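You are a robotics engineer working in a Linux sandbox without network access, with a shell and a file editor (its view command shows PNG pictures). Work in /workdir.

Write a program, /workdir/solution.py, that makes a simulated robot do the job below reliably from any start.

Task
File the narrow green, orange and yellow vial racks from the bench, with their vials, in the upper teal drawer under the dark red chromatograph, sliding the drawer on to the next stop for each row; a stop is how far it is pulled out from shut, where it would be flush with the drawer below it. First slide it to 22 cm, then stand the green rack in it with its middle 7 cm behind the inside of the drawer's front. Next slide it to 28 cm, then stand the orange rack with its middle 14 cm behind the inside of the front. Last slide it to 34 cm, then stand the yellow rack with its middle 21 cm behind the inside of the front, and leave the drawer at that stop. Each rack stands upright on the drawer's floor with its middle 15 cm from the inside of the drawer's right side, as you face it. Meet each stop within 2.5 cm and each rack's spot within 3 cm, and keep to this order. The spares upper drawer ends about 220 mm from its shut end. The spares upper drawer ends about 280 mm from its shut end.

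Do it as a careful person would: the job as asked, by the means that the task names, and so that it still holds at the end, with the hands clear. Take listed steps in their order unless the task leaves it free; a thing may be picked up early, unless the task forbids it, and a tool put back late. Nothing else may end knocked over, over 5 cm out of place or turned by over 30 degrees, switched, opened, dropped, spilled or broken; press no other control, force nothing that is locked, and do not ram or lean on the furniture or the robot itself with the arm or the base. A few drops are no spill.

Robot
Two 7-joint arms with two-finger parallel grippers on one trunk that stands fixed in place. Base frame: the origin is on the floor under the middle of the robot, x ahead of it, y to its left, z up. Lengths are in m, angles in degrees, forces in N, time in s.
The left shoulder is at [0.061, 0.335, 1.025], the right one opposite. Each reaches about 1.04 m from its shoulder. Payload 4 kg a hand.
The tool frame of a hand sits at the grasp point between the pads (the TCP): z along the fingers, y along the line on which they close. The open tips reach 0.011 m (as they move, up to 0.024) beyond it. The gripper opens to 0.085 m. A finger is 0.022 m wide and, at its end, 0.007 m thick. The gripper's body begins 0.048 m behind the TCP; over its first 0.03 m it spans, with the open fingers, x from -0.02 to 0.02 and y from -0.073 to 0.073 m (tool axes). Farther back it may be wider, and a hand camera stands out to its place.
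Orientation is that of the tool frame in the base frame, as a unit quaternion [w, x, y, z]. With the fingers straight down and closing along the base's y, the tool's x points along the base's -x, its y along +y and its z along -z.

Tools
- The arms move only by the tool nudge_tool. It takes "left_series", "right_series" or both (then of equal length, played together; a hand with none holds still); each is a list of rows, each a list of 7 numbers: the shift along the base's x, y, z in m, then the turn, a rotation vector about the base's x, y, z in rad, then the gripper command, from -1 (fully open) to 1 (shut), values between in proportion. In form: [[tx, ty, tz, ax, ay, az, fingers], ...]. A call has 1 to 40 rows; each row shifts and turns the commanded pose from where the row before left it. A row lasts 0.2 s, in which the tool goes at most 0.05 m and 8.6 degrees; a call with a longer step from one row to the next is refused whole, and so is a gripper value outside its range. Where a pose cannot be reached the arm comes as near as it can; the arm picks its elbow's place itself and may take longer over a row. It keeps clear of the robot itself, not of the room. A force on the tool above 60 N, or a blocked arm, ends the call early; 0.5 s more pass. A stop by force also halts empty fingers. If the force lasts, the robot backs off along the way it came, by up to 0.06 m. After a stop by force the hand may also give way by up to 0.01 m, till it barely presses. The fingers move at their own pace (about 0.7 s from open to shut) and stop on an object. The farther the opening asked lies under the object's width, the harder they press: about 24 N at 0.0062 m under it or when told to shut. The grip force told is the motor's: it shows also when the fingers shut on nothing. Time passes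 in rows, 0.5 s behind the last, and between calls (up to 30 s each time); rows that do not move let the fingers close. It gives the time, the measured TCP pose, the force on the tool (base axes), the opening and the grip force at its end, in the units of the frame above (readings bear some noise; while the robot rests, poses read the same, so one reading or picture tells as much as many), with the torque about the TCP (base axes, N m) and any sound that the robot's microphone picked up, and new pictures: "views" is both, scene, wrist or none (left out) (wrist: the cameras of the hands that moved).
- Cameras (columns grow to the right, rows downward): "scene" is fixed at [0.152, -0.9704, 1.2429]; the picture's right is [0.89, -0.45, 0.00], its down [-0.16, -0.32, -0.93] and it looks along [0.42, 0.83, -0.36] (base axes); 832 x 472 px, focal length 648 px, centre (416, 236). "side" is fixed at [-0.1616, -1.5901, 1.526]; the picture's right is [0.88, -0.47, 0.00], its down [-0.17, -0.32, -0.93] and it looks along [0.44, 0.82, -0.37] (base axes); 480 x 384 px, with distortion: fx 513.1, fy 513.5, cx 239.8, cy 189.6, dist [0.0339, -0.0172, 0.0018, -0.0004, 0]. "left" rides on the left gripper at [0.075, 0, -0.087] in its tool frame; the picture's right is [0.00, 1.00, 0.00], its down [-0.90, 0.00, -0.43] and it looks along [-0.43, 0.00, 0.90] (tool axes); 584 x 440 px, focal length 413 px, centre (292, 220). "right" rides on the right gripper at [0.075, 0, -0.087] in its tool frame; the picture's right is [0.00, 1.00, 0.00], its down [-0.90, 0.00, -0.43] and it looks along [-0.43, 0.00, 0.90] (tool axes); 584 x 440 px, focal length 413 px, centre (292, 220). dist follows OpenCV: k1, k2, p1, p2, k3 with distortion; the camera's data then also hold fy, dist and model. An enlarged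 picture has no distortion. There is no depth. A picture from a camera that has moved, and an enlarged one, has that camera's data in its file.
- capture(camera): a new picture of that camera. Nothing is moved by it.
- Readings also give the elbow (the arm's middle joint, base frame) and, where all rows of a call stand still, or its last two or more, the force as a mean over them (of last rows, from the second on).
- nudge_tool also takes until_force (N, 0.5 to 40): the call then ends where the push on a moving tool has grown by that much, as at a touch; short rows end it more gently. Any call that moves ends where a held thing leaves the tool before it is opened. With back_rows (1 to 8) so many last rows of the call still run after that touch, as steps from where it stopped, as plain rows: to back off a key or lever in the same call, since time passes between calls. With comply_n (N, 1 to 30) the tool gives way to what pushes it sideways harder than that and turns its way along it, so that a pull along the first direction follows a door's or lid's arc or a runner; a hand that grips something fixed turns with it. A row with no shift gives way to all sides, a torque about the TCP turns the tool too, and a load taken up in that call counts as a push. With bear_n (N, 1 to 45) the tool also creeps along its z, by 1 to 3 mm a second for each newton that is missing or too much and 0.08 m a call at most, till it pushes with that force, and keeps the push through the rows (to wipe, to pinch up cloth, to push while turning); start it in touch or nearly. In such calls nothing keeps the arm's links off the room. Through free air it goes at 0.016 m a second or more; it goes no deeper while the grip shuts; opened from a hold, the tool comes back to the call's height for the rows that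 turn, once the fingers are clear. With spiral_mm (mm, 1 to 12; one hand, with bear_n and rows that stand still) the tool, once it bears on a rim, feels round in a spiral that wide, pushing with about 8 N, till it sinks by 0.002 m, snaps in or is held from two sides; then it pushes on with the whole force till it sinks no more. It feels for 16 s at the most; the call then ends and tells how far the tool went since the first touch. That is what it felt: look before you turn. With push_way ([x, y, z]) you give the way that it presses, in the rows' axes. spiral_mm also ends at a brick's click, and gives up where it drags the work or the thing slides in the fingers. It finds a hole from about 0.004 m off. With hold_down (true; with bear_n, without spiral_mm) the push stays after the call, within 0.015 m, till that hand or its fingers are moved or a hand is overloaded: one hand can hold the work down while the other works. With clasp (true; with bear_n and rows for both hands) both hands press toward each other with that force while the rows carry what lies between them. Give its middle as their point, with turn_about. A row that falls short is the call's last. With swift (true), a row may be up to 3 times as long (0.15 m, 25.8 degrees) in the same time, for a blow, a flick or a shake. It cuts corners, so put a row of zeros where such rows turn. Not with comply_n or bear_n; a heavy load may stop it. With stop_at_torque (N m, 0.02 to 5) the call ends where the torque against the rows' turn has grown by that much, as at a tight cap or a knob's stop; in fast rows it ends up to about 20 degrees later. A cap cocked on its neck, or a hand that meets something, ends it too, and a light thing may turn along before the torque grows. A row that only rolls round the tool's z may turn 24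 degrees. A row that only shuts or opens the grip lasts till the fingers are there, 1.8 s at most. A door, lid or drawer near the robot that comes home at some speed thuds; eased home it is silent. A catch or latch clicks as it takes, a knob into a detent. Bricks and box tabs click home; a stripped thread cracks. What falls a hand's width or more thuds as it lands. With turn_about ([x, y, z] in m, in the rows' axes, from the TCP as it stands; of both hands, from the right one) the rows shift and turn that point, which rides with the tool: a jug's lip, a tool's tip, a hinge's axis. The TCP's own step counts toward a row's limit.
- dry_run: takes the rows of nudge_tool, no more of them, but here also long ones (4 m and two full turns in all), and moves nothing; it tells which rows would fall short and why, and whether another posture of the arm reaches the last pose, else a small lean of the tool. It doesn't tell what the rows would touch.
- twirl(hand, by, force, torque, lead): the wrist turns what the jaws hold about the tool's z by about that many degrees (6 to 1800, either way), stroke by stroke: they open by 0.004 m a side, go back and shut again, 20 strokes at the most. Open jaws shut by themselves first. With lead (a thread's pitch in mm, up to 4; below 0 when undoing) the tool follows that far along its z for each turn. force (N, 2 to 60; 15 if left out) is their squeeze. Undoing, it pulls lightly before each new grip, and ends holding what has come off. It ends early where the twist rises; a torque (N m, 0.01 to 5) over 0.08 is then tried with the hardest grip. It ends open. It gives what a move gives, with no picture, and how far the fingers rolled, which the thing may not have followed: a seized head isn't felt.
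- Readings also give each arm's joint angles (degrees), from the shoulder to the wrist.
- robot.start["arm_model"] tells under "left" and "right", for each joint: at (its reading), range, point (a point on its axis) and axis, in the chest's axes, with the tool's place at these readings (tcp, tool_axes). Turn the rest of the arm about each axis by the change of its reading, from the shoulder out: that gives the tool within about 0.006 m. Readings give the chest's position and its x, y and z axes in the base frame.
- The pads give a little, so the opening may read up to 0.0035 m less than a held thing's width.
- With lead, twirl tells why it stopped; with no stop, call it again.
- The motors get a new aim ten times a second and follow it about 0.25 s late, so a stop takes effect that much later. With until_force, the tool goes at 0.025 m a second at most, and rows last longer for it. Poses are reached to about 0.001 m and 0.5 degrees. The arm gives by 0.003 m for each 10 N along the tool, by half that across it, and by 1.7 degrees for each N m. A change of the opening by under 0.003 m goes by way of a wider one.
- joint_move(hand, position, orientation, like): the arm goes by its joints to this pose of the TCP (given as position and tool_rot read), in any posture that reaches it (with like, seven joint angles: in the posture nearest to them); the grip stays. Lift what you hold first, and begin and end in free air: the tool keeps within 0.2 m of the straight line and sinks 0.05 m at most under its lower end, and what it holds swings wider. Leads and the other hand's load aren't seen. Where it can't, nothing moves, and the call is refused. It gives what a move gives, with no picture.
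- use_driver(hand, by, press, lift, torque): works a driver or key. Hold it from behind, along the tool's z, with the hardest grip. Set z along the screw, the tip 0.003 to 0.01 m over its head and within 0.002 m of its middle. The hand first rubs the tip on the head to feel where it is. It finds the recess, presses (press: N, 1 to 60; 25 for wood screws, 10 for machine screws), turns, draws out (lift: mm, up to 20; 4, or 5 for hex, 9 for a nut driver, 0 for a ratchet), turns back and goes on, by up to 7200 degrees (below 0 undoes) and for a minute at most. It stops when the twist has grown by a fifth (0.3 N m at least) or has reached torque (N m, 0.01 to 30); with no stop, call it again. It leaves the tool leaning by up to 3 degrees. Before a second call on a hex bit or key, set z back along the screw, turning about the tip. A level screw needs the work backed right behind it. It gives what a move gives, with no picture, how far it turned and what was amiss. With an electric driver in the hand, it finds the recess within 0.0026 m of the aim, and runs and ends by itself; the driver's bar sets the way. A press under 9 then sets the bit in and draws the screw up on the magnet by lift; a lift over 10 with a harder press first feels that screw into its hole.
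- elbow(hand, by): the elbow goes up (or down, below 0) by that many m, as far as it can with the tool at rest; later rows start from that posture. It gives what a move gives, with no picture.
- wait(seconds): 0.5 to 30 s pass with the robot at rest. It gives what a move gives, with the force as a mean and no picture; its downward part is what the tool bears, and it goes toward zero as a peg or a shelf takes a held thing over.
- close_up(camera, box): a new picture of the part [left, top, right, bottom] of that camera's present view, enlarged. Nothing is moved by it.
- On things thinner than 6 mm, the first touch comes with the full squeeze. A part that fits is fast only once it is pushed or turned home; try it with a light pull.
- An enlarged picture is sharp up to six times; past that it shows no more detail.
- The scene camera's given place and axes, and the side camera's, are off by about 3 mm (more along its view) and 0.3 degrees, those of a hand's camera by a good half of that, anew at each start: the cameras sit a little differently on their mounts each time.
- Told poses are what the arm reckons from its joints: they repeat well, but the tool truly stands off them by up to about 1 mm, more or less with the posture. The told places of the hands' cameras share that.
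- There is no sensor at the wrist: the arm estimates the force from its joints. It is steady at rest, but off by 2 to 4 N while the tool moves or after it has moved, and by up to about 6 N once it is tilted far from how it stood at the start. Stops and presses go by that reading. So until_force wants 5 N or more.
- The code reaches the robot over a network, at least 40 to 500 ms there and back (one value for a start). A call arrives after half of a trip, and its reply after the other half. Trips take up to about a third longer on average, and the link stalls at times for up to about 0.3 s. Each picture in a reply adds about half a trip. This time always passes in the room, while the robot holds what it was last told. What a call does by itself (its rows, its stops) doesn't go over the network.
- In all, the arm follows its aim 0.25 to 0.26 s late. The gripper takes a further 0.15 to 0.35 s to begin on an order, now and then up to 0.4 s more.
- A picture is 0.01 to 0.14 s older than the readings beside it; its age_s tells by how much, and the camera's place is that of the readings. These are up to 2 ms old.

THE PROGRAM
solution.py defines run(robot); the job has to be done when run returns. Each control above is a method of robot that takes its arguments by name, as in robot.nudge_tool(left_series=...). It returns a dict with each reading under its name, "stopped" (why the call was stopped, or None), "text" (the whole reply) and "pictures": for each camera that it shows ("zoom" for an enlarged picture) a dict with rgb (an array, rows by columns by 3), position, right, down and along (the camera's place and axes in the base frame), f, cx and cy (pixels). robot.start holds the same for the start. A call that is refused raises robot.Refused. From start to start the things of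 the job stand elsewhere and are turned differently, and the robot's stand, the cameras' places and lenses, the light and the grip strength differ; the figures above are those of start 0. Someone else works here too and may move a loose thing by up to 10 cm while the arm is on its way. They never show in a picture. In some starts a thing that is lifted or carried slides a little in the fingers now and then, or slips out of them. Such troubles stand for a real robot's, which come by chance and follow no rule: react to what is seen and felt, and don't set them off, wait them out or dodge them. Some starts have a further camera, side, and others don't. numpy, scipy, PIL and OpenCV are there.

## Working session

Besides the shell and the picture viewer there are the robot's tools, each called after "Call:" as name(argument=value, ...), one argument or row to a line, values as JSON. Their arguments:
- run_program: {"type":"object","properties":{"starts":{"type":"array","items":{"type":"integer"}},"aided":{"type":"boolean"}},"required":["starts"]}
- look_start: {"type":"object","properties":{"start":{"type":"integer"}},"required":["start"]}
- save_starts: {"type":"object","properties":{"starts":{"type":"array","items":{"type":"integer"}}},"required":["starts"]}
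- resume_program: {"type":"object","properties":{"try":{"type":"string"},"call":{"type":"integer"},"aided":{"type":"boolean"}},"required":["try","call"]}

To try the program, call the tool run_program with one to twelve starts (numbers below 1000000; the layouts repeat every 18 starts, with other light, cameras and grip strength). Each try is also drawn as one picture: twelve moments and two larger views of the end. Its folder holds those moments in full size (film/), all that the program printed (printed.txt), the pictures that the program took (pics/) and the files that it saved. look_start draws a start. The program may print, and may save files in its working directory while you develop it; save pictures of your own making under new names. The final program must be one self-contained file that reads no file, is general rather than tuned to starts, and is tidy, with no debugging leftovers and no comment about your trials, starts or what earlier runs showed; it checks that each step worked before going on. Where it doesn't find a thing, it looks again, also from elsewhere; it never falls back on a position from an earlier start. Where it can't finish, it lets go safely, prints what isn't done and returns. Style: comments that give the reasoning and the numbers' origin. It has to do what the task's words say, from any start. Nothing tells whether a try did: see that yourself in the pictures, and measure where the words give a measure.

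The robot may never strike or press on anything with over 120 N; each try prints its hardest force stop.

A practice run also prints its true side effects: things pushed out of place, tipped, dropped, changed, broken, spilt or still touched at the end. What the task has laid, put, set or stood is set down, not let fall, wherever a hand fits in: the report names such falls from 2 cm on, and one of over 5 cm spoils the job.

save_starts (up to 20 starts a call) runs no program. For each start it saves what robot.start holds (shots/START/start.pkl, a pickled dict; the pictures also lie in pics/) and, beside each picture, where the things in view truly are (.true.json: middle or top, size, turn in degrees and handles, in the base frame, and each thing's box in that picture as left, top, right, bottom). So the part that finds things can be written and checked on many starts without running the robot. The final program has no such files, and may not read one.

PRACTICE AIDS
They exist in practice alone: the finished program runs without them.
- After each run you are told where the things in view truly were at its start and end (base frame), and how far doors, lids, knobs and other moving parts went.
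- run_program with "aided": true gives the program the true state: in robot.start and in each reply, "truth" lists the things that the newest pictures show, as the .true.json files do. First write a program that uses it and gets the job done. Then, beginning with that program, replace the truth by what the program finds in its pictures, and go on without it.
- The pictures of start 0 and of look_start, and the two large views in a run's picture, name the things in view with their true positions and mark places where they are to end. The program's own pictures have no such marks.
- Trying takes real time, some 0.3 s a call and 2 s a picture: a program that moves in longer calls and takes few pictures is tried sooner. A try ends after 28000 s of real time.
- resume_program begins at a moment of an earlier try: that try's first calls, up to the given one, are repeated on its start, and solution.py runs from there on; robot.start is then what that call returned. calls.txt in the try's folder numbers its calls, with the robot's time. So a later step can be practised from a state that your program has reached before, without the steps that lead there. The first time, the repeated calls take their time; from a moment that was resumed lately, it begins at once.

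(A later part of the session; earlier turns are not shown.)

```bash
cd /workdir && cat src/a_head.py src/b_vision.py
```

```text
"""File three vial racks in the teal drawer, sliding the drawer on for each row.

The furniture and the racks are boxes of known size whose places are fitted to the
pictures. The same boxes serve to choose grips and ways that touch nothing else.
Lengths are in m and angles in degrees; a pose is a 4 x 4 matrix in the base frame.
"""
import heapq
from contextlib import suppress
from functools import lru_cache
from itertools import islice, product
from typing import NamedTuple

import cv2
import numpy as np
from numpy.linalg import inv, norm
from scipy.ndimage import map_coordinates
from scipy.optimize import least_squares
from scipy.spatial.transform import Rotation

# The task: each rack's colour, the drawer's stop, and its depth behind the front's inside.
ROWS = (("green", 0.22, 0.07), ("orange", 0.28, 0.14), ("yellow", 0.34, 0.21))
FROM_RIGHT_SIDE = 0.15
STOP_TOLERANCE, SPOT_TOLERANCE = 0.025, 0.03

# Sizes of the furniture, as measured with the hand cameras. The bench frame lies on the
# floor under the middle of the shut drawer's face: x into the bench, y to the left.
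BENCH_TOP = 0.875
FRONT_HALF, FRONT_THICK, FRONT_FOOT, FRONT_TOP = 0.383, 0.018, 0.682, 0.839
LOWER_FRONT_FOOT = 0.527
INSIDE_FRONT, INSIDE_HALF = 0.030, 0.345  # the tray behind the teal front
TRAY_FLOOR, TRAY_RIM, TRAY_WALL = 0.708, 0.797, 0.02
MACHINE_FACE, MACHINE_PLINTH, MACHINE_Y = 0.029, 0.038, (-0.092, 0.475)
DOOR_Y, DOOR_Z = (0.048, 0.46), (0.905, 1.305)

RACK_LENGTH, RACK_WIDTH, RACK_HEIGHT, VIAL_TOP = 0.110, 0.044, 0.020, 0.037
# The square blue rack stays on the bench; it is looked for only to keep clear of it.
RACK_SIZE = {colour: (RACK_LENGTH, RACK_WIDTH) for colour, _, _ in ROWS} | {"blue": (0.088, 0.088)}

# The arms, from the robot's data sheet and arm model.
SIDES = ("right", "left")
SHOULDER = {"left": np.array([0.061, 0.335, 1.025]), "right": np.array([0.061, -0.335, 1.025])}
UPPER_ARM, FOREARM, WRIST_TO_TCP = 0.421, 0.314, 0.310
OPEN, SHUT = 0.085, 0.0
UP = np.array([0.0, 0.0, 1.0])


class Setback(Exception):
    """A step did not work out; the caller may look again and retry."""


# ---------------------------------------------------------------------------- geometry

def shift(x=0.0, y=0.0, z=0.0):
    pose = np.eye(4)
    pose[:3, 3] = x, y, z
    return pose


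def turn(axis, angle):
    i, j = {"x": (1, 2), "y": (2, 0), "z": (0, 1)}[axis]
    pose = np.eye(4)
    pose[i, i] = pose[j, j] = np.cos(np.radians(angle))
    pose[j, i] = np.sin(np.radians(angle))
    pose[i, j] = -pose[j, i]
    return pose


def level(x, y, yaw, z=0.0):
    return shift(x, y, z) @ turn("z", yaw)


def heading(vector):
    return np.degrees(np.arctan2(vector[1], vector[0]))


def unit(vectors):
    return vectors / np.maximum(norm(vectors, axis=-1, keepdims=True), 1e-9)


def carry(pose, points):
    """Points given in the frame of pose, in the frame that pose is given in."""
    return np.asarray(points) @ pose[:3, :3].T + pose[:3, 3]


def step_between(a, b):
    """The shift and the rotation vector (rad) from pose a to pose b, as in a nudge's row."""
    return b[:3, 3] - a[:3, 3], Rotation.from_matrix(b[:3, :3] @ a[:3, :3].T).as_rotvec()


def apart(a, b):
    """The distance and the angle between two poses."""
    move, spin = step_between(a, b)
    return norm(move), np.degrees(norm(spin))


def between(a, b, parts):
    """The poses at these fractions of the straight way from a to b."""
    move, spin = step_between(a, b)
    poses = np.tile(a, (len(parts), 1, 1))
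    poses[:, :3, :3] = Rotation.from_rotvec(np.outer(parts, spin)).as_matrix() @ a[:3, :3]
    poses[:, :3, 3] += np.outer(parts, move)
    return poses


DOWN = turn("x", 180)  # fingers down, the hand camera on the side of +x


class Box:
    """A box given by its spans along the axes of a frame."""

    SIGNS = np.array(list(product((-1, 1), repeat=3)))

    def __init__(self, frame, x, y, z):
        spans = np.array([x, y, z], float)
        self.pose = frame @ shift(*spans.mean(axis=1))
        self.half = np.abs(spans[:, 1] - spans[:, 0]) / 2
        extent = np.abs(self.pose[:3, :3]) @ self.half
        self.low, self.high = self.pose[:3, 3] - extent, self.pose[:3, 3] + extent

    def local(self, points):
        return (points - self.pose[:3, 3]) @ self.pose[:3, :3]

    def distance(self, points):
        """From each point to the box; below zero inside it."""
        beyond = (np.abs(self.local(points)) - self.half).T.copy()
        return norm(np.maximum(beyond, 0), axis=0) + np.minimum(beyond.max(axis=0), 0)

    def skin(self, spacing):
        """Points all over the faces."""
        ticks = [np.linspace(-1, 1, int(np.ceil(2 * half / spacing)) + 1) for half in self.half]
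        grid = np.array(list(product(*ticks)))
        return carry(self.pose, grid[np.abs(grid).max(axis=1) == 1] * self.half)

    def hides(self, eye, points, rim):
        """Whether the box, grown by rim, lies between the eye and each point."""
        start = self.local(eye)
        ray = self.local(points) - start
        ray[np.abs(ray) < 1e-9] = 1e-9
        one, other = (-self.half - rim - start) / ray, (self.half + rim - start) / ray
        enter, leave = np.minimum(one, other).max(axis=1), np.maximum(one, other).min(axis=1)
        return (enter < leave) & (enter < 1) & (leave > 0)

    def outline(self, eye, spacing=0.004):
        """Points on the edges that bound the box as seen from eye, and those edges' directions.

        Both are in the box's own axes. An edge bounds it where just one of its faces shows.
        """
        eye, points, directions = self.local(eye), [], []
        for axis, one, other in product(range(3), (-1, 1), (-1, 1)):
            i, j = (axis + 1) % 3, (axis + 2) % 3
            if (one * eye[i] > self.half[i]) != (other * eye[j] > self.half[j]):
                count = int(np.clip(2 * self.half[axis] / spacing, 1, 60))
                edge = np.zeros((count, 3))
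                edge[:, axis] = (2 * np.arange(count) + 1) / count - 1
                edge[:, i], edge[:, j] = one, other
                points.append(edge * self.half)
                directions.append(np.tile(np.eye(3)[axis], (count, 1)))
        return np.vstack(points), np.vstack(directions)


def least_distance(points, radii, boxes, enough=0.05):
    """The least distance from these balls to the boxes, up to enough."""
    low, high = (points.T - radii).min(axis=1) - enough, (points.T + radii).max(axis=1) + enough
    return min([enough] + [(box.distance(points) - radii).min() for box in boxes
                           if ((box.low < high) & (box.high > low)).all()])


def rack_body(pose, colour):
    length, width = np.array(RACK_SIZE[colour]) / 2
    return Box(pose, (-length, length), (-width, width), (0, RACK_HEIGHT))


def rack_boxes(pose, colour):
    """A rack and the room of its vials, which begins 5 mm inside its rim."""
    length, width = np.array(RACK_SIZE[colour]) / 2 - 0.005
    return [rack_body(pose, colour), Box(pose, (-length, length), (-width, width), (0, VIAL_TOP))]


def in_drawer(rack):
    return rack[2, 3] < TRAY_RIM


def surfaces(bench, stop):
    """What racks stand on: the bench's top and the drawer's floor."""
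    return [Box(bench, (0, 0.8), (-2, 2), (0.8, BENCH_TOP)),
            Box(bench, (-stop, 0.1), (-INSIDE_HALF, INSIDE_HALF), (FRONT_FOOT, TRAY_FLOOR))]


def walls(bench, stop):
    """The rest of the furniture that a hand comes near."""
    drawer = bench @ shift(-stop)
    tray = (FRONT_FOOT, TRAY_RIM)
    return [
        Box(drawer, (0, FRONT_THICK), (-FRONT_HALF, FRONT_HALF), (FRONT_FOOT, FRONT_TOP)),
        Box(drawer, (0, INSIDE_FRONT), (-INSIDE_HALF, INSIDE_HALF), tray),
        Box(drawer, (0, 0.5), (-INSIDE_HALF, -INSIDE_HALF - TRAY_WALL), tray),
        Box(drawer, (0, 0.5), (INSIDE_HALF, INSIDE_HALF + TRAY_WALL), tray),
        Box(bench, (-0.06, 0.1), (-2, -FRONT_HALF), (0, FRONT_TOP)),  # next drawers, with keys
        Box(bench, (MACHINE_PLINTH, 0.65), MACHINE_Y, (BENCH_TOP, 1.37)),
        Box(bench, (MACHINE_FACE, 0.1), (-0.084, MACHINE_Y[1]), (0.903, 1.37)),  # panel and door
        Box(bench, (0.018, 0.1), (-0.065, 0.03), (0.925, 1.24)),  # its switch and keys
        Box(bench, (-0.005, 0.1), (0.065, 0.09), (0.95, 1.09)),  # its door's handle
        Box(bench, (0.38, 0.8), (-2, 0), (BENCH_TOP, 1.5)),  # keyboards and screens
    ]


# ------------------------------------------------------------------------ hand and arm

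def tip_reach(gap):
    """How far the tips lie beyond the TCP: they swing on 57.5 mm links from 11 to 24 mm."""
    return np.sqrt(0.0575 ** 2 - (gap / 2 - 0.0057) ** 2) - 0.033


def finger_boxes(pose, gap):
    """Each finger's pad, the back behind it, and its knuckle."""
    tip, boxes = tip_reach(gap), []
    for sign in (-1, 1):
        face = pose @ shift(0, sign * gap / 2, tip)
        boxes += [Box(face, (-0.011, 0.011), (0, sign * 0.007), (-0.038, 0)),
                  Box(face, (-0.009, 0.009), (0, sign * 0.013), (-0.040, -0.006)),
                  Box(face, (-0.020, 0.020), (0, sign * 0.033), (-0.068, -0.040))]
    return boxes


@lru_cache(maxsize=None)
def hand_balls(gap_mm):
    """The hand as balls in the tool frame: their middles and radii."""
    tool = np.eye(4)
    body = [Box(tool, (-0.020, 0.020), (-0.068, 0.068), (-0.092, -0.050)),  # links and palm
            Box(tool, (-0.060, 0.094), (-0.020, 0.020), (-0.122, -0.084)),  # plug and camera
            Box(tool, (0.000, 0.075), (-0.048, 0.048), (-0.175, -0.140))]  # the wrist's visor
    fine = np.vstack([box.skin(0.008) for box in finger_boxes(tool, gap_mm / 1000)])
    coarse = np.vstack([box.skin(0.02) for box in body])
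    tube = np.outer(np.arange(0.1, WRIST_TO_TCP, 0.02), -UP)
    radii = np.repeat([0, 0.003, 0.048], [len(fine), len(coarse), len(tube)])
    return np.vstack([fine, coarse, tube]), radii


def arm_points(side, poses):
    """The wrist and the elbow for these tool poses; the arm holds its elbow about upright."""
    wrist = poses[..., :3, 3] - WRIST_TO_TCP * poses[..., :3, 2]
    span = norm(wrist - SHOULDER[side], axis=-1, keepdims=True)
    line = (wrist - SHOULDER[side]) / span
    along = (span ** 2 + UPPER_ARM ** 2 - FOREARM ** 2) / (2 * span)
    rise = np.sqrt(np.maximum(UPPER_ARM ** 2 - along ** 2, 0))
    return wrist, SHOULDER[side] + along * line + rise * unit(UP - line * line[..., 2:])


def strain(side, poses):
    """How near the arm is to its limits at these poses: 0 at ease, 1 at the nearest limit."""
    wrist, elbow = arm_points(side, poses)
    line = wrist - SHOULDER[side]
    span = norm(line, axis=-1)
    hinge = np.einsum("...i,...ij->...j", np.cross(line, UP), poses[..., :3, :3])
    twist = np.degrees(np.abs(np.arctan2(hinge[..., 0], hinge[..., 1])))
    bend = np.degrees(np.arccos(np.clip((unit(wrist - elbow) * poses[..., :3, 2]).sum(-1), -1, 1)))
    ahead = ((elbow - SHOULDER[side])[..., :2] * unit(line[..., :2])).sum(-1)
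    # Each measure with its value at ease and at the limit. The elbow's range lets the wrist
    # come between 0.243 and 0.735 from the shoulder; joints 6 and 7 end at 117 and 175.
    # An elbow that passes back over the shoulder winds joint 1 up toward its end.
    measures = ((span, 0.66, 0.729), (span, 0.36, 0.27), (bend, 85, 112), (twist, 70, 145),
                (norm(line[..., :2], axis=-1), 0.25, 0.12), (ahead, 0.12, 0.035),
                (wrist[..., 0], 0.2, 0.08))
    return np.max([np.maximum((now - ease) / (limit - ease), 0) for now, ease, limit in measures], 0)


def clearance(side, pose, gap, boxes):
    """The least distance from the hand and the forearm to the boxes."""
    points, radii = hand_balls(round(gap * 1000))
    # The forearm's balls grow toward the elbow, whose place the arm chooses itself.
    points = np.vstack([carry(pose, points), np.linspace(*arm_points(side, pose), 7)])
    radii = np.concatenate([radii, np.linspace(0.07, 0.1, 7)])
    return least_distance(points, radii, boxes)


RACK_SKIN = np.vstack([box.skin(0.011) for box in rack_boxes(np.eye(4), "green")])


def rack_clearance(pose, boxes):
    return least_distance(carry(pose, RACK_SKIN), 0.0, boxes)


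# ------------------------------------------------------------------------------ vision

# For each paint: its hue and how far that may stray, and the saturation and the chroma
# (of 255) at which a pixel half counts. These lie above those of the beige tray, the
# grey-green machine and the mirror images in the glossy bench.
PAINTS = {"teal": (192, 24, 0.40, 16), "red": (356, 22, 0.22, 11), "blue": (234, 18, 0.45, 30),
          "green": (136, 28, 0.42, 22), "orange": (20, 16, 0.50, 42), "yellow": (52, 14, 0.48, 42)}


class Picture:
    """A camera's picture, with the boxes (the hand's own fingers) that block its view."""

    def __init__(self, data, fingers=()):
        self.eye = np.array(data["position"], float)
        self.axes = np.array([data["right"], data["down"], data["along"]], float)
        self.focal = data["f"]
        self.centre = np.array([data["cx"], data["cy"]]) - 0.5  # to array indices
        rgb = cv2.GaussianBlur(np.float32(data["rgb"]), (0, 0), 0.7)
        self.hsv = cv2.cvtColor(rgb, cv2.COLOR_RGB2HSV)
        self.contrast = norm(np.concatenate(np.gradient(rgb, axis=(0, 1)), axis=2), axis=2)
        self.size = np.array(self.hsv.shape[1::-1])
        self.fingers = fingers
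        self.paints = {}

    def paint(self, colour):
        """For each pixel, from 0 to 1, how surely it shows this paint."""
        if colour not in self.paints:
            middle, stray, least_saturation, least_chroma = PAINTS[colour]
            hue, saturation, value = np.moveaxis(self.hsv, 2, 0)
            ramps = ((stray - np.abs((hue - middle + 180) % 360 - 180)) / 6,
                     (saturation - least_saturation) / 0.16,
                     (saturation * value / least_chroma - 1) / 0.6)
            self.paints[colour] = np.clip(np.min(ramps, axis=0) + 0.5, 0, 1)
        return self.paints[colour]

    def project(self, points):
        seen = (points - self.eye) @ self.axes.T
        return self.centre + self.focal * seen[..., :2] / np.maximum(seen[..., 2:], 1e-3)

    def frames(self, pixels, border=0):
        return ((pixels >= border) & (pixels <= self.size - 1 - border)).all(axis=-1)

    def shows(self, points, furniture):
        """Whether each point lies in the picture with nothing known in front of it."""
        shown = self.frames(self.project(points), 4)
        # The fingers are grown by the camera's error. The furniture is shrunk a little,
        # so that it doesn't hide the foot of what stands on it.
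        for boxes, rim in ((self.fingers, 0.003), (furniture, -0.001)):
            for box in boxes:
                shown &= ~box.hides(self.eye, points, rim)
        return shown

    def onto_level(self, pixels, height):
        """The points at this height that the pixels show."""
        rays = np.column_stack([(pixels - self.centre) / self.focal, np.ones(len(pixels))])
        rays = rays @ self.axes
        return self.eye + rays * (height - self.eye[2]) / np.minimum(rays[:, 2:], -1e-3)


class Part(NamedTuple):
    """A painted box of a model, and the boxes that may hide it."""
    colour: str
    box: Box
    blockers: tuple = ()


class Fit(NamedTuple):
    values: np.ndarray
    spread: np.ndarray  # each value's error if each edge point errs by a pixel
    share: float  # of the outline in view, the part that has an edge right on it


def profiles(image, pixels, normals, offsets):
    """For each pixel, the image's values at these offsets along its normal."""
    columns, rows = (pixels[:, None] + offsets[:, None] * normals[:, None]).transpose(2, 0, 1)
    return map_coordinates(image, [rows, columns], order=1, mode="nearest")


def find_edges(picture, part, radius):
    """Look across the part's outline, up to radius pixels, for where its paint ends.

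    Gives the outline's points that found an edge (box axes), the edge's pixels, the
    outward normals there, and how many points were in view.
    """
    local, directions = part.box.outline(picture.eye)
    shown = picture.shows(carry(part.box.pose, local), part.blockers)
    local, directions = local[shown], directions[shown]
    pixels, onward, inward = (picture.project(carry(part.box.pose, points)) for points in
                              (local, local + 0.001 * directions, local - 0.001 * np.sign(local)))
    normals = unit(onward - pixels)[:, ::-1] * [1, -1]
    normals *= np.sign(((pixels - inward) * normals).sum(axis=1, keepdims=True))
    offsets = np.arange(-radius - 2, radius + 2.1, 0.5)
    paint = profiles(picture.paint(part.colour), pixels, normals, offsets)
    ends = (paint[:, 4:-4] >= 0.5) & (paint[:, 5:-3] < 0.5) & (paint[:, :-8] - paint[:, 8:] > 0.4)
    # The outermost end counts: a rack's holes make others farther in.
    offset = np.where(ends, offsets[4:-4], -np.inf).max(axis=1, initial=-np.inf)
    found = np.isfinite(offset)
    normals = normals[found]
    edge = pixels[found] + offset[found, None] * normals
    # Blur spreads a strong paint by up to 3 pixels; the true edge is the steepest change.
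    offsets = np.arange(-3, 1.6, 0.5)
    edge += offsets[profiles(picture.contrast, edge, normals, offsets).argmax(axis=1), None] * normals
    return local[found], edge, normals, len(local)


def fit_outlines(pictures, model, guess, leeway, radii=(16, 10, 6, 3)):
    """Adjust the values of model(values), a list of parts, till the outlines lie on edges.

    leeway tells how far each guess may be off; it holds the values that no edge decides.
    """
    guess, leeway = np.array(guess, float), np.array(leeway, float)

    def misses(values, matches):
        parts = model(values)
        across = [((picture.project(carry(parts[i].box.pose, local)) - edge) * normals).sum(axis=1)
                  for picture, i, local, edge, normals, _ in matches]
        return np.concatenate([(values - guess) / leeway, *across])

    values = guess
    for radius in radii:
        matches = [(picture, i, *find_edges(picture, part, radius))
                   for picture in pictures for i, part in enumerate(model(values))]
        result = least_squares(misses, values, x_scale=leeway, loss="cauchy",
                               f_scale=radius / 2, args=(matches,))
        values = result.x
    spread = np.sqrt(np.diag(inv(result.jac.T @ result.jac + np.diag(0.01 / leeway ** 2))))
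    on_edge = (np.abs(result.fun[len(guess):]) < 2.5).sum()
    return Fit(values, spread, on_edge / max(sum(match[-1] for match in matches), 1))


def bench_marks(stop):
    """Points of the bench frame by paint: those that show it, and those just beside it."""
    across = np.linspace(-0.36, 0.36, 9)
    front = list(product([-stop], across, (0.70, 0.78, 0.825)))
    round_front = [*product([0.035 - stop], across, [0.85]),
                   *product([-0.02 - stop], across, [0.5]),
                   *product([-stop], (0.43, 0.5), (0.70, 0.78, 0.825))]
    heights = (0.915, 1.0, 1.08, 1.15)  # between the door's cream stripes
    door = list(product([MACHINE_FACE], np.linspace(0.07, 0.44, 5), heights))
    round_door = [*product([MACHINE_FACE], (0.02, 0.49), heights),
                  *product([0.02], np.linspace(0.07, 0.44, 5), [0.88])]
    return {"teal": (front, round_front), "red": (door, round_door)}


def score_benches(pictures, places, yaw, stop):
    """For each place (x, y, 0) of the bench, how well the pictures bear it out, by paint."""
    scores = []
    for colour, (painted, bare) in bench_marks(stop).items():
        points = places[:, None] + carry(turn("z", yaw), painted + bare)
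        score = np.zeros(len(places))
        for picture in pictures:
            pixels = picture.project(points)
            framed = picture.frames(pixels)
            column, row = np.rint(pixels[framed]).astype(int).T
            paint = np.zeros(framed.shape)
            paint[framed] = picture.paint(colour)[row, column]
            # Missing paint counts less than paint out of place: an arm may be in front of it.
            score += (paint - 0.3 * framed)[:, :len(painted)].sum(axis=1)
            score -= paint[:, len(painted):].sum(axis=1)
        scores.append(score)
    return np.array(scores)


def search_bench(pictures):
    """The teal front under the red door, to about 2 cm, as (x, y, yaw, stop); or None.

    All that lies before the robot is tried on a grid, then finer grids round the best.
    """
    def best_of(xs, ys, yaws, stops):
        places, found = np.array(list(product(xs, ys, [0.0]))), []
        for yaw, stop in product(yaws, stops):
            # The grid holds the front's middle, which shows best whatever the stop is.
            origins = places + carry(turn("z", yaw), [stop, 0, 0])
            scores = score_benches(pictures, origins, yaw, stop)
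            i = scores.sum(axis=0).argmax()
            found.append((scores[:, i].sum(), scores[:, i].min(), *places[i, :2], yaw, stop))
        return max(found)

    _, _, x, y, yaw, stop = best_of(np.arange(0.3, 1.0, 0.025), np.arange(-0.7, 0.9, 0.05),
                                    np.arange(-60, 61, 5), [0.1])
    near = np.arange(-3, 4)
    for scale in (1, 0.5, 0.25):
        stops = np.unique(np.clip(stop + 0.03 * scale * near, 0, 0.36))
        _, weaker, x, y, yaw, stop = best_of(x + 0.012 * scale * near, y + 0.025 * scale * near,
                                             yaw + 2 * scale * near, stops)
    # Both paints must speak for it, as the drawers farther along are teal too.
    if weaker < 2:
        return None
    return np.array([*carry(level(x, y, yaw), [stop, 0, 0])[:2], yaw, stop])


def front_part(bench, stop):
    """The drawer's front. Its inner face, dull and shaded, is taken as hidden by the tray."""
    drawer = bench @ shift(-stop)
    front = Box(drawer, (0, FRONT_THICK), (-FRONT_HALF, FRONT_HALF), (FRONT_FOOT, FRONT_TOP))
    tray = Box(drawer, (FRONT_THICK, 0.5), (-1, 1), (0, FRONT_TOP - 0.003))
    return Part("teal", front, (tray,))


def drawer_parts(values):
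    """The open drawer's front, and the foot of the front below, which marks where shut is."""
    bench, stop = level(*values[:3]), values[3]
    span = (-FRONT_HALF, FRONT_HALF)
    drawer = Box(bench, (-stop - 0.005, 0), span, (FRONT_FOOT, FRONT_TOP))
    below = Box(bench, (0, 0.001), span, (LOWER_FRONT_FOOT, LOWER_FRONT_FOOT + 0.1))
    return [front_part(bench, stop), Part("teal", below, (drawer,))]


def fit_rack(picture, colour, pose, blockers=(), radii=(16, 10, 6, 4)):
    """The exact pose of a rack that stands upright near pose, or None if none shows there."""
    def model(values):
        # The camera may sit up to 6 mm off along its view, which scales the picture.
        error = shift(*0.006 * np.tanh(values[3]) * picture.axes[2])
        return [Part(colour, rack_body(error @ pose @ level(*values[:3]), colour), blockers)]

    fit = fit_outlines([picture], model, (0, 0, 0, 0), (0.03, 0.03, 20, 0.1), radii)
    if fit.share < 0.6 or (fit.spread[:3] > (0.002, 0.002, 2)).any():
        return None
    return pose @ level(*fit.values[:3])


def rack_guesses(picture, colour, bench, stop):
    """Rough poses of the rack-sized patches of this paint on the bench or in the drawer."""
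    mask = cv2.morphologyEx(np.uint8(picture.paint(colour) > 0.5), cv2.MORPH_CLOSE, np.ones((3, 3)))
    contours, _ = cv2.findContours(mask, cv2.RETR_EXTERNAL, cv2.CHAIN_APPROX_SIMPLE)
    hulls = sorted(map(cv2.convexHull, contours), key=cv2.contourArea, reverse=True)
    # Each level with the part of it, in the bench frame, where a rack can be.
    levels = ((BENCH_TOP, (-0.01, 0.45), (-0.9, 0.5)),
              (TRAY_FLOOR, (-stop, 0.2), (-INSIDE_HALF, INSIDE_HALF)))
    for hull, (height, xs, ys) in product(hulls[:5], levels):
        points = picture.onto_level(hull[:, 0].astype(float), height + RACK_HEIGHT / 2)
        middle, sides, yaw = cv2.minAreaRect(np.float32(points[:, :2]))
        x, y, _ = carry(inv(bench), [*middle, 0])
        # A vial's green cap is 12 mm wide; a rack shows more even where half of it is hidden.
        if xs[0] < x < xs[1] and ys[0] < y < ys[1] and min(sides) > 0.03 and max(sides) < 0.2:
            yield level(*middle, yaw + 90 * (sides[1] > sides[0]), height)
```

```bash
cd /workdir && cat src/c_plan.py
```

```text
# ---------------------------------------------------------------------------- planning

FINGER_MARGIN = 0.0025  # a hand camera's error plus the arm's
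WAY_MARGIN = 0.012  # for quick moves, which the arm follows less exactly
TIP_HEIGHT = 0.003  # of the fingers' lowest corner over what the rack stands on
HOVER = 0.042  # lifts the fingers' tips 8 mm over the vials
# Rows go a little deeper than asked: the hand is 14 cm wide, the first row only 7 cm in.
SET_BACKS = np.arange(0.006, 0.019, 0.002)
LIFT = 0.016  # a rack is carried just clear of the bench
FIRM, FAIR = 0.9, 2.0  # the costs up to which a grip carries well, and at a pinch


class Grip(NamedTuple):
    """A way to hold a rack across its width; the poses are the tool's in the rack's frame."""
    cost: float
    pose: np.ndarray
    held: np.ndarray  # once shut: fingers set askew turn the rack square to them
    gap: float  # to come in with
    loose: float  # to let go with


class Move(NamedTuple):
    """Taking a rack and bringing it to target."""
    side: str
    grip: Grip
    back: np.ndarray  # the shift from the grasp to where the hand comes in from
    target: np.ndarray
    slide: bool  # along what it stands on, only to get a better hold of it there


def make_grip(flip, along, pitch, roll, skew):
    """A grip at along from the middle, leaning along (pitch) and across (roll) the rack."""
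    # The pads leave 5 mm a side, and 2 mm more on coming in. Askew they need more,
    # by the length of pad that lies below the rack's top.
    loose = RACK_WIDTH + 0.010 + RACK_HEIGHT * np.tan(np.radians(abs(roll)))
    lean, askew = np.radians(abs(pitch)), np.radians(abs(skew))
    pad = 0.022 * np.cos(lean) + (RACK_HEIGHT - TIP_HEIGHT) * np.tan(lean)
    gap = min((loose + 0.004) / np.cos(askew) + pad * np.tan(askew), OPEN)
    tool = turn("x", roll) @ turn("y", pitch) @ DOWN @ shift(z=0.008 - tip_reach(RACK_WIDTH))
    corners = [(x, y * (opening / 2 + 0.007), tip_reach(opening))
               for x, y, opening in product((-0.011, 0.011), (-1, 1), (gap, RACK_WIDTH))]
    tool = shift(z=TIP_HEIGHT - carry(tool, corners)[:, 2].min()) @ tool
    middle = turn("z", flip) @ shift(along)
    cost = (along / 0.03) ** 2 + (pitch / 60) ** 2 + (roll / 12) ** 2 + (skew / 30) ** 2
    return Grip(cost, middle @ turn("z", skew) @ tool, middle @ tool, gap, loose)


@lru_cache(maxsize=None)
def grips(worst=np.inf):
    """The grips to choose from, up to this cost."""
    def both(*sizes):
        return sorted({sign * size for size in sizes for sign in (-1, 1)})

    pitches = both(0, 10, 20, 30, 40, 50)
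    families = (([0], pitches, both(0, 4, 8), both(0, 10, 20, 28)),
                (both(0.012, 0.024, 0.034), pitches, both(0, 6), [0]),
                # Down to the last 5 mm of an end: beside a wall no more may stand free.
                (both(*np.arange(0.04, 0.063, 0.0015)), both(30, 40, 50, 60), [0], [0]))
    made = (make_grip(*choice) for family in families for choice in product((0, 180), *family))
    return [grip for grip in made if grip.cost <= worst]


def station(side, angle):
    """An easy pose of the hand, well above the bench, at this bearing from its shoulder."""
    return level(*SHOULDER[side][:2], angle, 1.1) @ shift(0.39) @ DOWN


def aim_camera(eyes, target, spins):
    """Tool poses that have the hand camera at eyes, with target in its free field of view."""
    along = unit(target - eyes)
    across = unit(np.cross(along, [1.0, 0, 1.0]))
    views = np.tile(np.eye(4), (len(eyes), 1, 1))
    views[:, :3] = np.stack([np.cross(across, along), across, along, eyes], axis=2)
    # The middle of what the fingers leave free lies 15 degrees off the tool's z.
    tool = inv(shift(0.075, 0, -0.087) @ turn("y", -15))
    views = views[:, None] @ np.array([turn("z", spin) for spin in spins])
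    return views, views @ tool


class Room:
    """Where things were last seen, and what the arms can do among them."""

    def __init__(self, values):
        self.bench, self.stop = level(*values[:3]), values[3]
        self.racks = {}
        self.move_drawer(self.stop)

    def move_drawer(self, stop):
        """Note a new stop; what stands in the drawer has gone along."""
        self.racks = {colour: self.shifted(pose, self.stop - stop) if in_drawer(pose) else pose
                      for colour, pose in self.racks.items()}
        self.stop = stop
        self.surfaces, self.walls = surfaces(self.bench, stop), walls(self.bench, stop)

    def on_bench(self, pose):
        """The place of a pose in the bench frame."""
        return carry(inv(self.bench), pose[:3, 3])

    def shifted(self, pose, x=0.0, y=0.0, z=0.0):
        """The pose, shifted along the bench's axes."""
        return shift(*self.bench[:3, :3] @ [x, y, z]) @ pose

    def spot(self, depth):
        """A rack's place in the drawer. It lies along the front, as rows are only 7 cm apart."""
        return self.bench @ level(INSIDE_FRONT + depth - self.stop, FROM_RIGHT_SIDE - INSIDE_HALF,
                                  90, TRAY_FLOOR)

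    def uprights(self, without=None):
        """The walls and the racks, but for the rack of this colour."""
        return self.walls + [box for colour, pose in self.racks.items() if colour != without
                             for box in rack_boxes(pose, colour)]

    def obstacles(self, without=None):
        return self.surfaces + self.uprights(without)

    def way_out(self, side, grasp, gap, colour, rack, margin=FINGER_MARGIN, ease=1.0):
        """The shift by which the open hand gets clear of a rack at this pose, or None."""
        others = self.uprights(colour)
        if clearance(side, grasp, RACK_WIDTH, others) < margin:
            return None
        near = self.surfaces + rack_boxes(rack, colour)
        for back in (HOVER * grasp[:3, 2] / grasp[2, 2], HOVER * UP):  # along the fingers, or up
            poses = np.array([shift(*part * back) @ grasp for part in (0, 0.2, 0.5, 1)])
            if strain(side, poses).max() < ease and all(
                    clearance(side, pose, gap, others) >= margin
                    and clearance(side, pose, gap, near) >= min(margin, FINGER_MARGIN)
                    for pose in poses):
                return shift(*back)
        return None

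    def holds(self, colour, rack, choices, margin=FINGER_MARGIN, ease=1.0):
        """Of each side's choices, the ways (side, grip, way out) to take a rack, the best first."""
        ranked = []
        for side in filter(choices.get, SIDES):
            loads = strain(side, rack @ np.array([grip.pose for grip in choices[side]]))
            ranked += [(choices[side][i].cost + loads[i] ** 2, side, i)
                       for i in np.flatnonzero(loads < ease)]
        others = self.uprights(colour)
        room = min(rack_clearance(rack, others) - 0.0005, FINGER_MARGIN)
        for _, side, i in sorted(ranked):
            grip = choices[side][i]
            back = self.way_out(side, rack @ grip.pose, grip.gap, colour, rack, margin, ease)
            if back is not None and rack_clearance(rack @ grip.pose @ inv(grip.held), others) >= room:
                yield side, grip, back

    def landings(self, side, grip, colour, spot):
        """The spot, with the rack either way round, where this grip gets down to it and up again."""
        boxes = self.obstacles(colour)
        for target in (spot, spot @ turn("z", 180)):
            poses = np.array([shift(z=height) @ target @ grip.held
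                              for height in np.linspace(0, BENCH_TOP + HOVER - TRAY_FLOOR, 9)])
            if strain(side, poses).max() < 1 and all(
                    clearance(side, pose, grip.loose, boxes) >= FINGER_MARGIN for pose in poses):
                yield target

    def free_spot(self, colour, depth):
        """The spot, moved back as far as the fingers need to pass the row before."""
        for extra in SET_BACKS:
            spot = self.spot(depth + extra)
            if rack_clearance(spot, self.uprights(colour)) > 0.024:
                break
        return spot

    def carrying_moves(self, colour, spot, margin, worst):
        """The ways to carry a rack straight to its spot, the best first."""
        rack, choices = self.racks[colour], dict.fromkeys(SIDES, grips(worst))
        for side, grip, back in self.holds(colour, rack, choices, margin):
            def effort(target):
                place = target @ grip.held
                return apart(rack @ grip.pose, place)[1] + 90 * strain(side, place)

            for target in sorted(self.landings(side, grip, colour, spot), key=effort):
                yield Move(side, grip, back, target, False)

    def sliding_moves(self, colour, spot, margin, worst):
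        """The ways to slide a rack to where a square grip can carry it, the shortest first."""
        rack, others = self.racks[colour], self.uprights(colour)
        choices = dict.fromkeys(SIDES, grips())
        holds = list(islice(self.holds(colour, rack, choices, margin), 30))
        square = {side: [grip for grip in grips(worst) if np.allclose(grip.pose, grip.held)
                         and list(self.landings(side, grip, colour, spot))] for side in SIDES}
        room = min(rack_clearance(rack, others) - 0.0005, FINGER_MARGIN)

        def handy(target):
            # With its middle 45 mm in, 10 mm of a rack at most hang over the bench's edge.
            return ((in_drawer(target) or self.on_bench(target)[0] > 0.045)
                    and rack_clearance(target, others) > 0.005
                    and any(self.holds(colour, target, square, margin + 0.004, ease=0.9)))

        steps = 0.015 * np.arange(-7, 8)
        changes = sorted(product(steps, steps, range(-75, 76, 15)) if holds else (),
                         key=lambda change: norm(np.multiply(change, (1, 1, 0.001))))
        targets = (self.shifted(rack, x, y) @ turn("z", yaw) for x, y, yaw in changes)
        for target in islice(filter(handy, targets), 150):
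            for side, grip, back in holds:
                way = between(rack @ grip.pose, target @ grip.held, np.linspace(0.1, 1, 10))
                if (strain(side, way).max() < 1
                        and self.way_out(side, way[-1], grip.loose, colour, target) is not None
                        and all(clearance(side, pose, RACK_WIDTH, others) >= margin
                                and rack_clearance(pose @ inv(grip.held), others) >= room
                                for pose in way)):
                    yield Move(side, grip, back, target, True)
                    break

    def drawer_holds(self, stop, gap):
        """Ways (side, pose) to pinch the front's top edge and slide it to stop, the best first.

        The edge, not the handle: pulled out, the handle lies too near the trunk for a hand.
        """
        ranked = []
        # The lock in the front's middle is left free. The tips go 20 mm below the top.
        for side, y, yaw, pitch, roll in product(SIDES, np.arange(-0.3, 0.31, 0.04), (90, -90),
                                                 (0, -15, 15, -30, 30), (3, 8)):
            if abs(y) > 0.04:
                pinch = (self.bench @ shift(FRONT_THICK / 2 - self.stop, y, FRONT_TOP - 0.01)
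                         @ turn("y", -roll) @ turn("z", yaw) @ turn("y", pitch) @ DOWN
                         @ shift(z=0.01 - tip_reach(FRONT_THICK)))
                poses = np.array([self.shifted(pinch, x, 0, z)
                                  for x, z in product((0, self.stop - stop), (0, 0.06))])
                load = strain(side, poses).max()
                if load < 1:
                    ranked.append((load ** 2 + y ** 2 + (pitch / 90) ** 2, side, poses))
        fixed = self.uprights()[2:] + self.surfaces  # all but the front itself
        for _, side, poses in sorted(ranked, key=lambda entry: entry[0]):
            if all(clearance(side, pose, gap, fixed) > FINGER_MARGIN for pose in poses):
                yield side, poses[0]

    def viewpoints(self, points, eye, favoured):
        """Ways (side, pose) to see all these points from near eye (bench frame), the best first."""
        points = carry(self.bench, points)
        offsets = 0.06 * np.array(list(product(range(-4, 5), repeat=3)))
        eyes = carry(self.bench, eye + offsets)
        views, poses = aim_camera(eyes, points.mean(axis=0), range(0, 360, 20))
        seen = (points - eyes[:, None])[:, None] @ views[..., :3, :3]
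        # The field that the fingers leave free spans 35 by 66 degrees.
        framed = (np.abs(seen[..., :2]) < seen[..., 2:] * [0.31, 0.65]).all(axis=(2, 3))
        ranked = []
        for side in SIDES:
            loads = strain(side, poses)
            costs = loads ** 2 + (norm(offsets, axis=1)[:, None] / 0.15) ** 2 + (side != favoured)
            ranked += [(costs[i, j], side, i, j) for i, j in np.argwhere(framed & (loads < 0.9))]
        furniture = self.surfaces + self.walls
        for _, side, i, j in sorted(ranked):
            if (clearance(side, poses[i, j], OPEN, self.obstacles()) > 0.04
                    and not any(box.hides(eyes[i], points, -0.003).any() for box in furniture)):
                yield side, poses[i, j]

    def rests(self, side):
        """Poses beside the trunk where an idle hand is out of the way, the best first."""
        outward = np.sign(SHOULDER[side][1])
        for angle in (45, 25, 60, 5):
            pose = station(side, outward * angle)
            if clearance(side, pose, OPEN, self.obstacles()) > 0.04:
                yield side, pose

    def route(self, side, start, goal, gap, colour=None, held=None):
        """The poses of a free way from start to goal, or None; held: the grip on a carried rack."""
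        boxes = self.obstacles(colour)

        def room(pose):
            hand = clearance(side, pose, gap, boxes)
            return hand if held is None else min(hand, rack_clearance(pose @ inv(held), boxes))

        # Near its ends the way may be as tight as those are themselves.
        ends = [(end[:3, 3], room(end) - 0.001) for end in (start, goal)]
        most = max(1.0, strain(side, start) + 0.03)

        def free(a, b):
            distance, angle = apart(a, b)
            poses = between(a, b, np.linspace(1, 0, int(distance / 0.012 + angle / 5) + 2))
            return strain(side, poses).max() <= most and all(
                room(pose) >= min([WAY_MARGIN] + [tight for place, tight in ends
                                                  if norm(pose[:3, 3] - place) < 0.07])
                for pose in poses)

        nodes = [start, goal, *self.waypoints(side, start, goal, upright=held is not None)]
        queue, reached = [(0.0, 0.0, [0])], set()
        while queue:  # A*, which checks a leg only when it is the most promising one
            _, length, way = heapq.heappop(queue)
            if way[-1] in reached or len(way) > 1 and not free(nodes[way[-2]], nodes[way[-1]]):
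                continue
            if way[-1] == 1:
                return [nodes[i] for i in way[1:]]
            reached.add(way[-1])
            for i in set(range(len(nodes))) - reached:
                longer = length + 0.03 + np.dot(apart(nodes[way[-1]], nodes[i]), (1, 0.001))
                heapq.heappush(queue, (longer + apart(nodes[i], goal)[0], longer, way + [i]))
        return None

    def waypoints(self, side, start, goal, upright):
        """Poses to go by: above and before both ends, turned like either end or plainly down."""
        places = []
        for end in (start, goal):
            x, _, z = self.on_bench(end)
            changes = ((0, 0), (0, 0.035), (0, max(0.95 - z, 0.08)),
                       (min(-0.14 - x, -0.03), 0), (min(-0.17 - x, 0), 1.03 - z))
            places += [self.shifted(end, dx, 0, dz)[:3, 3] for dx, dz in changes]
        for place in places:
            poses = [shift(*(place - end[:3, 3])) @ end for end in (start, goal)]
            if not upright:
                poses.append(shift(*place) @ turn("z", heading(place - SHOULDER[side])) @ DOWN)
            yield from (pose for pose in poses if strain(side, pose) < 1)
        if not upright:
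            yield from (station(side, angle) for angle in range(-75, 76, 25))
```

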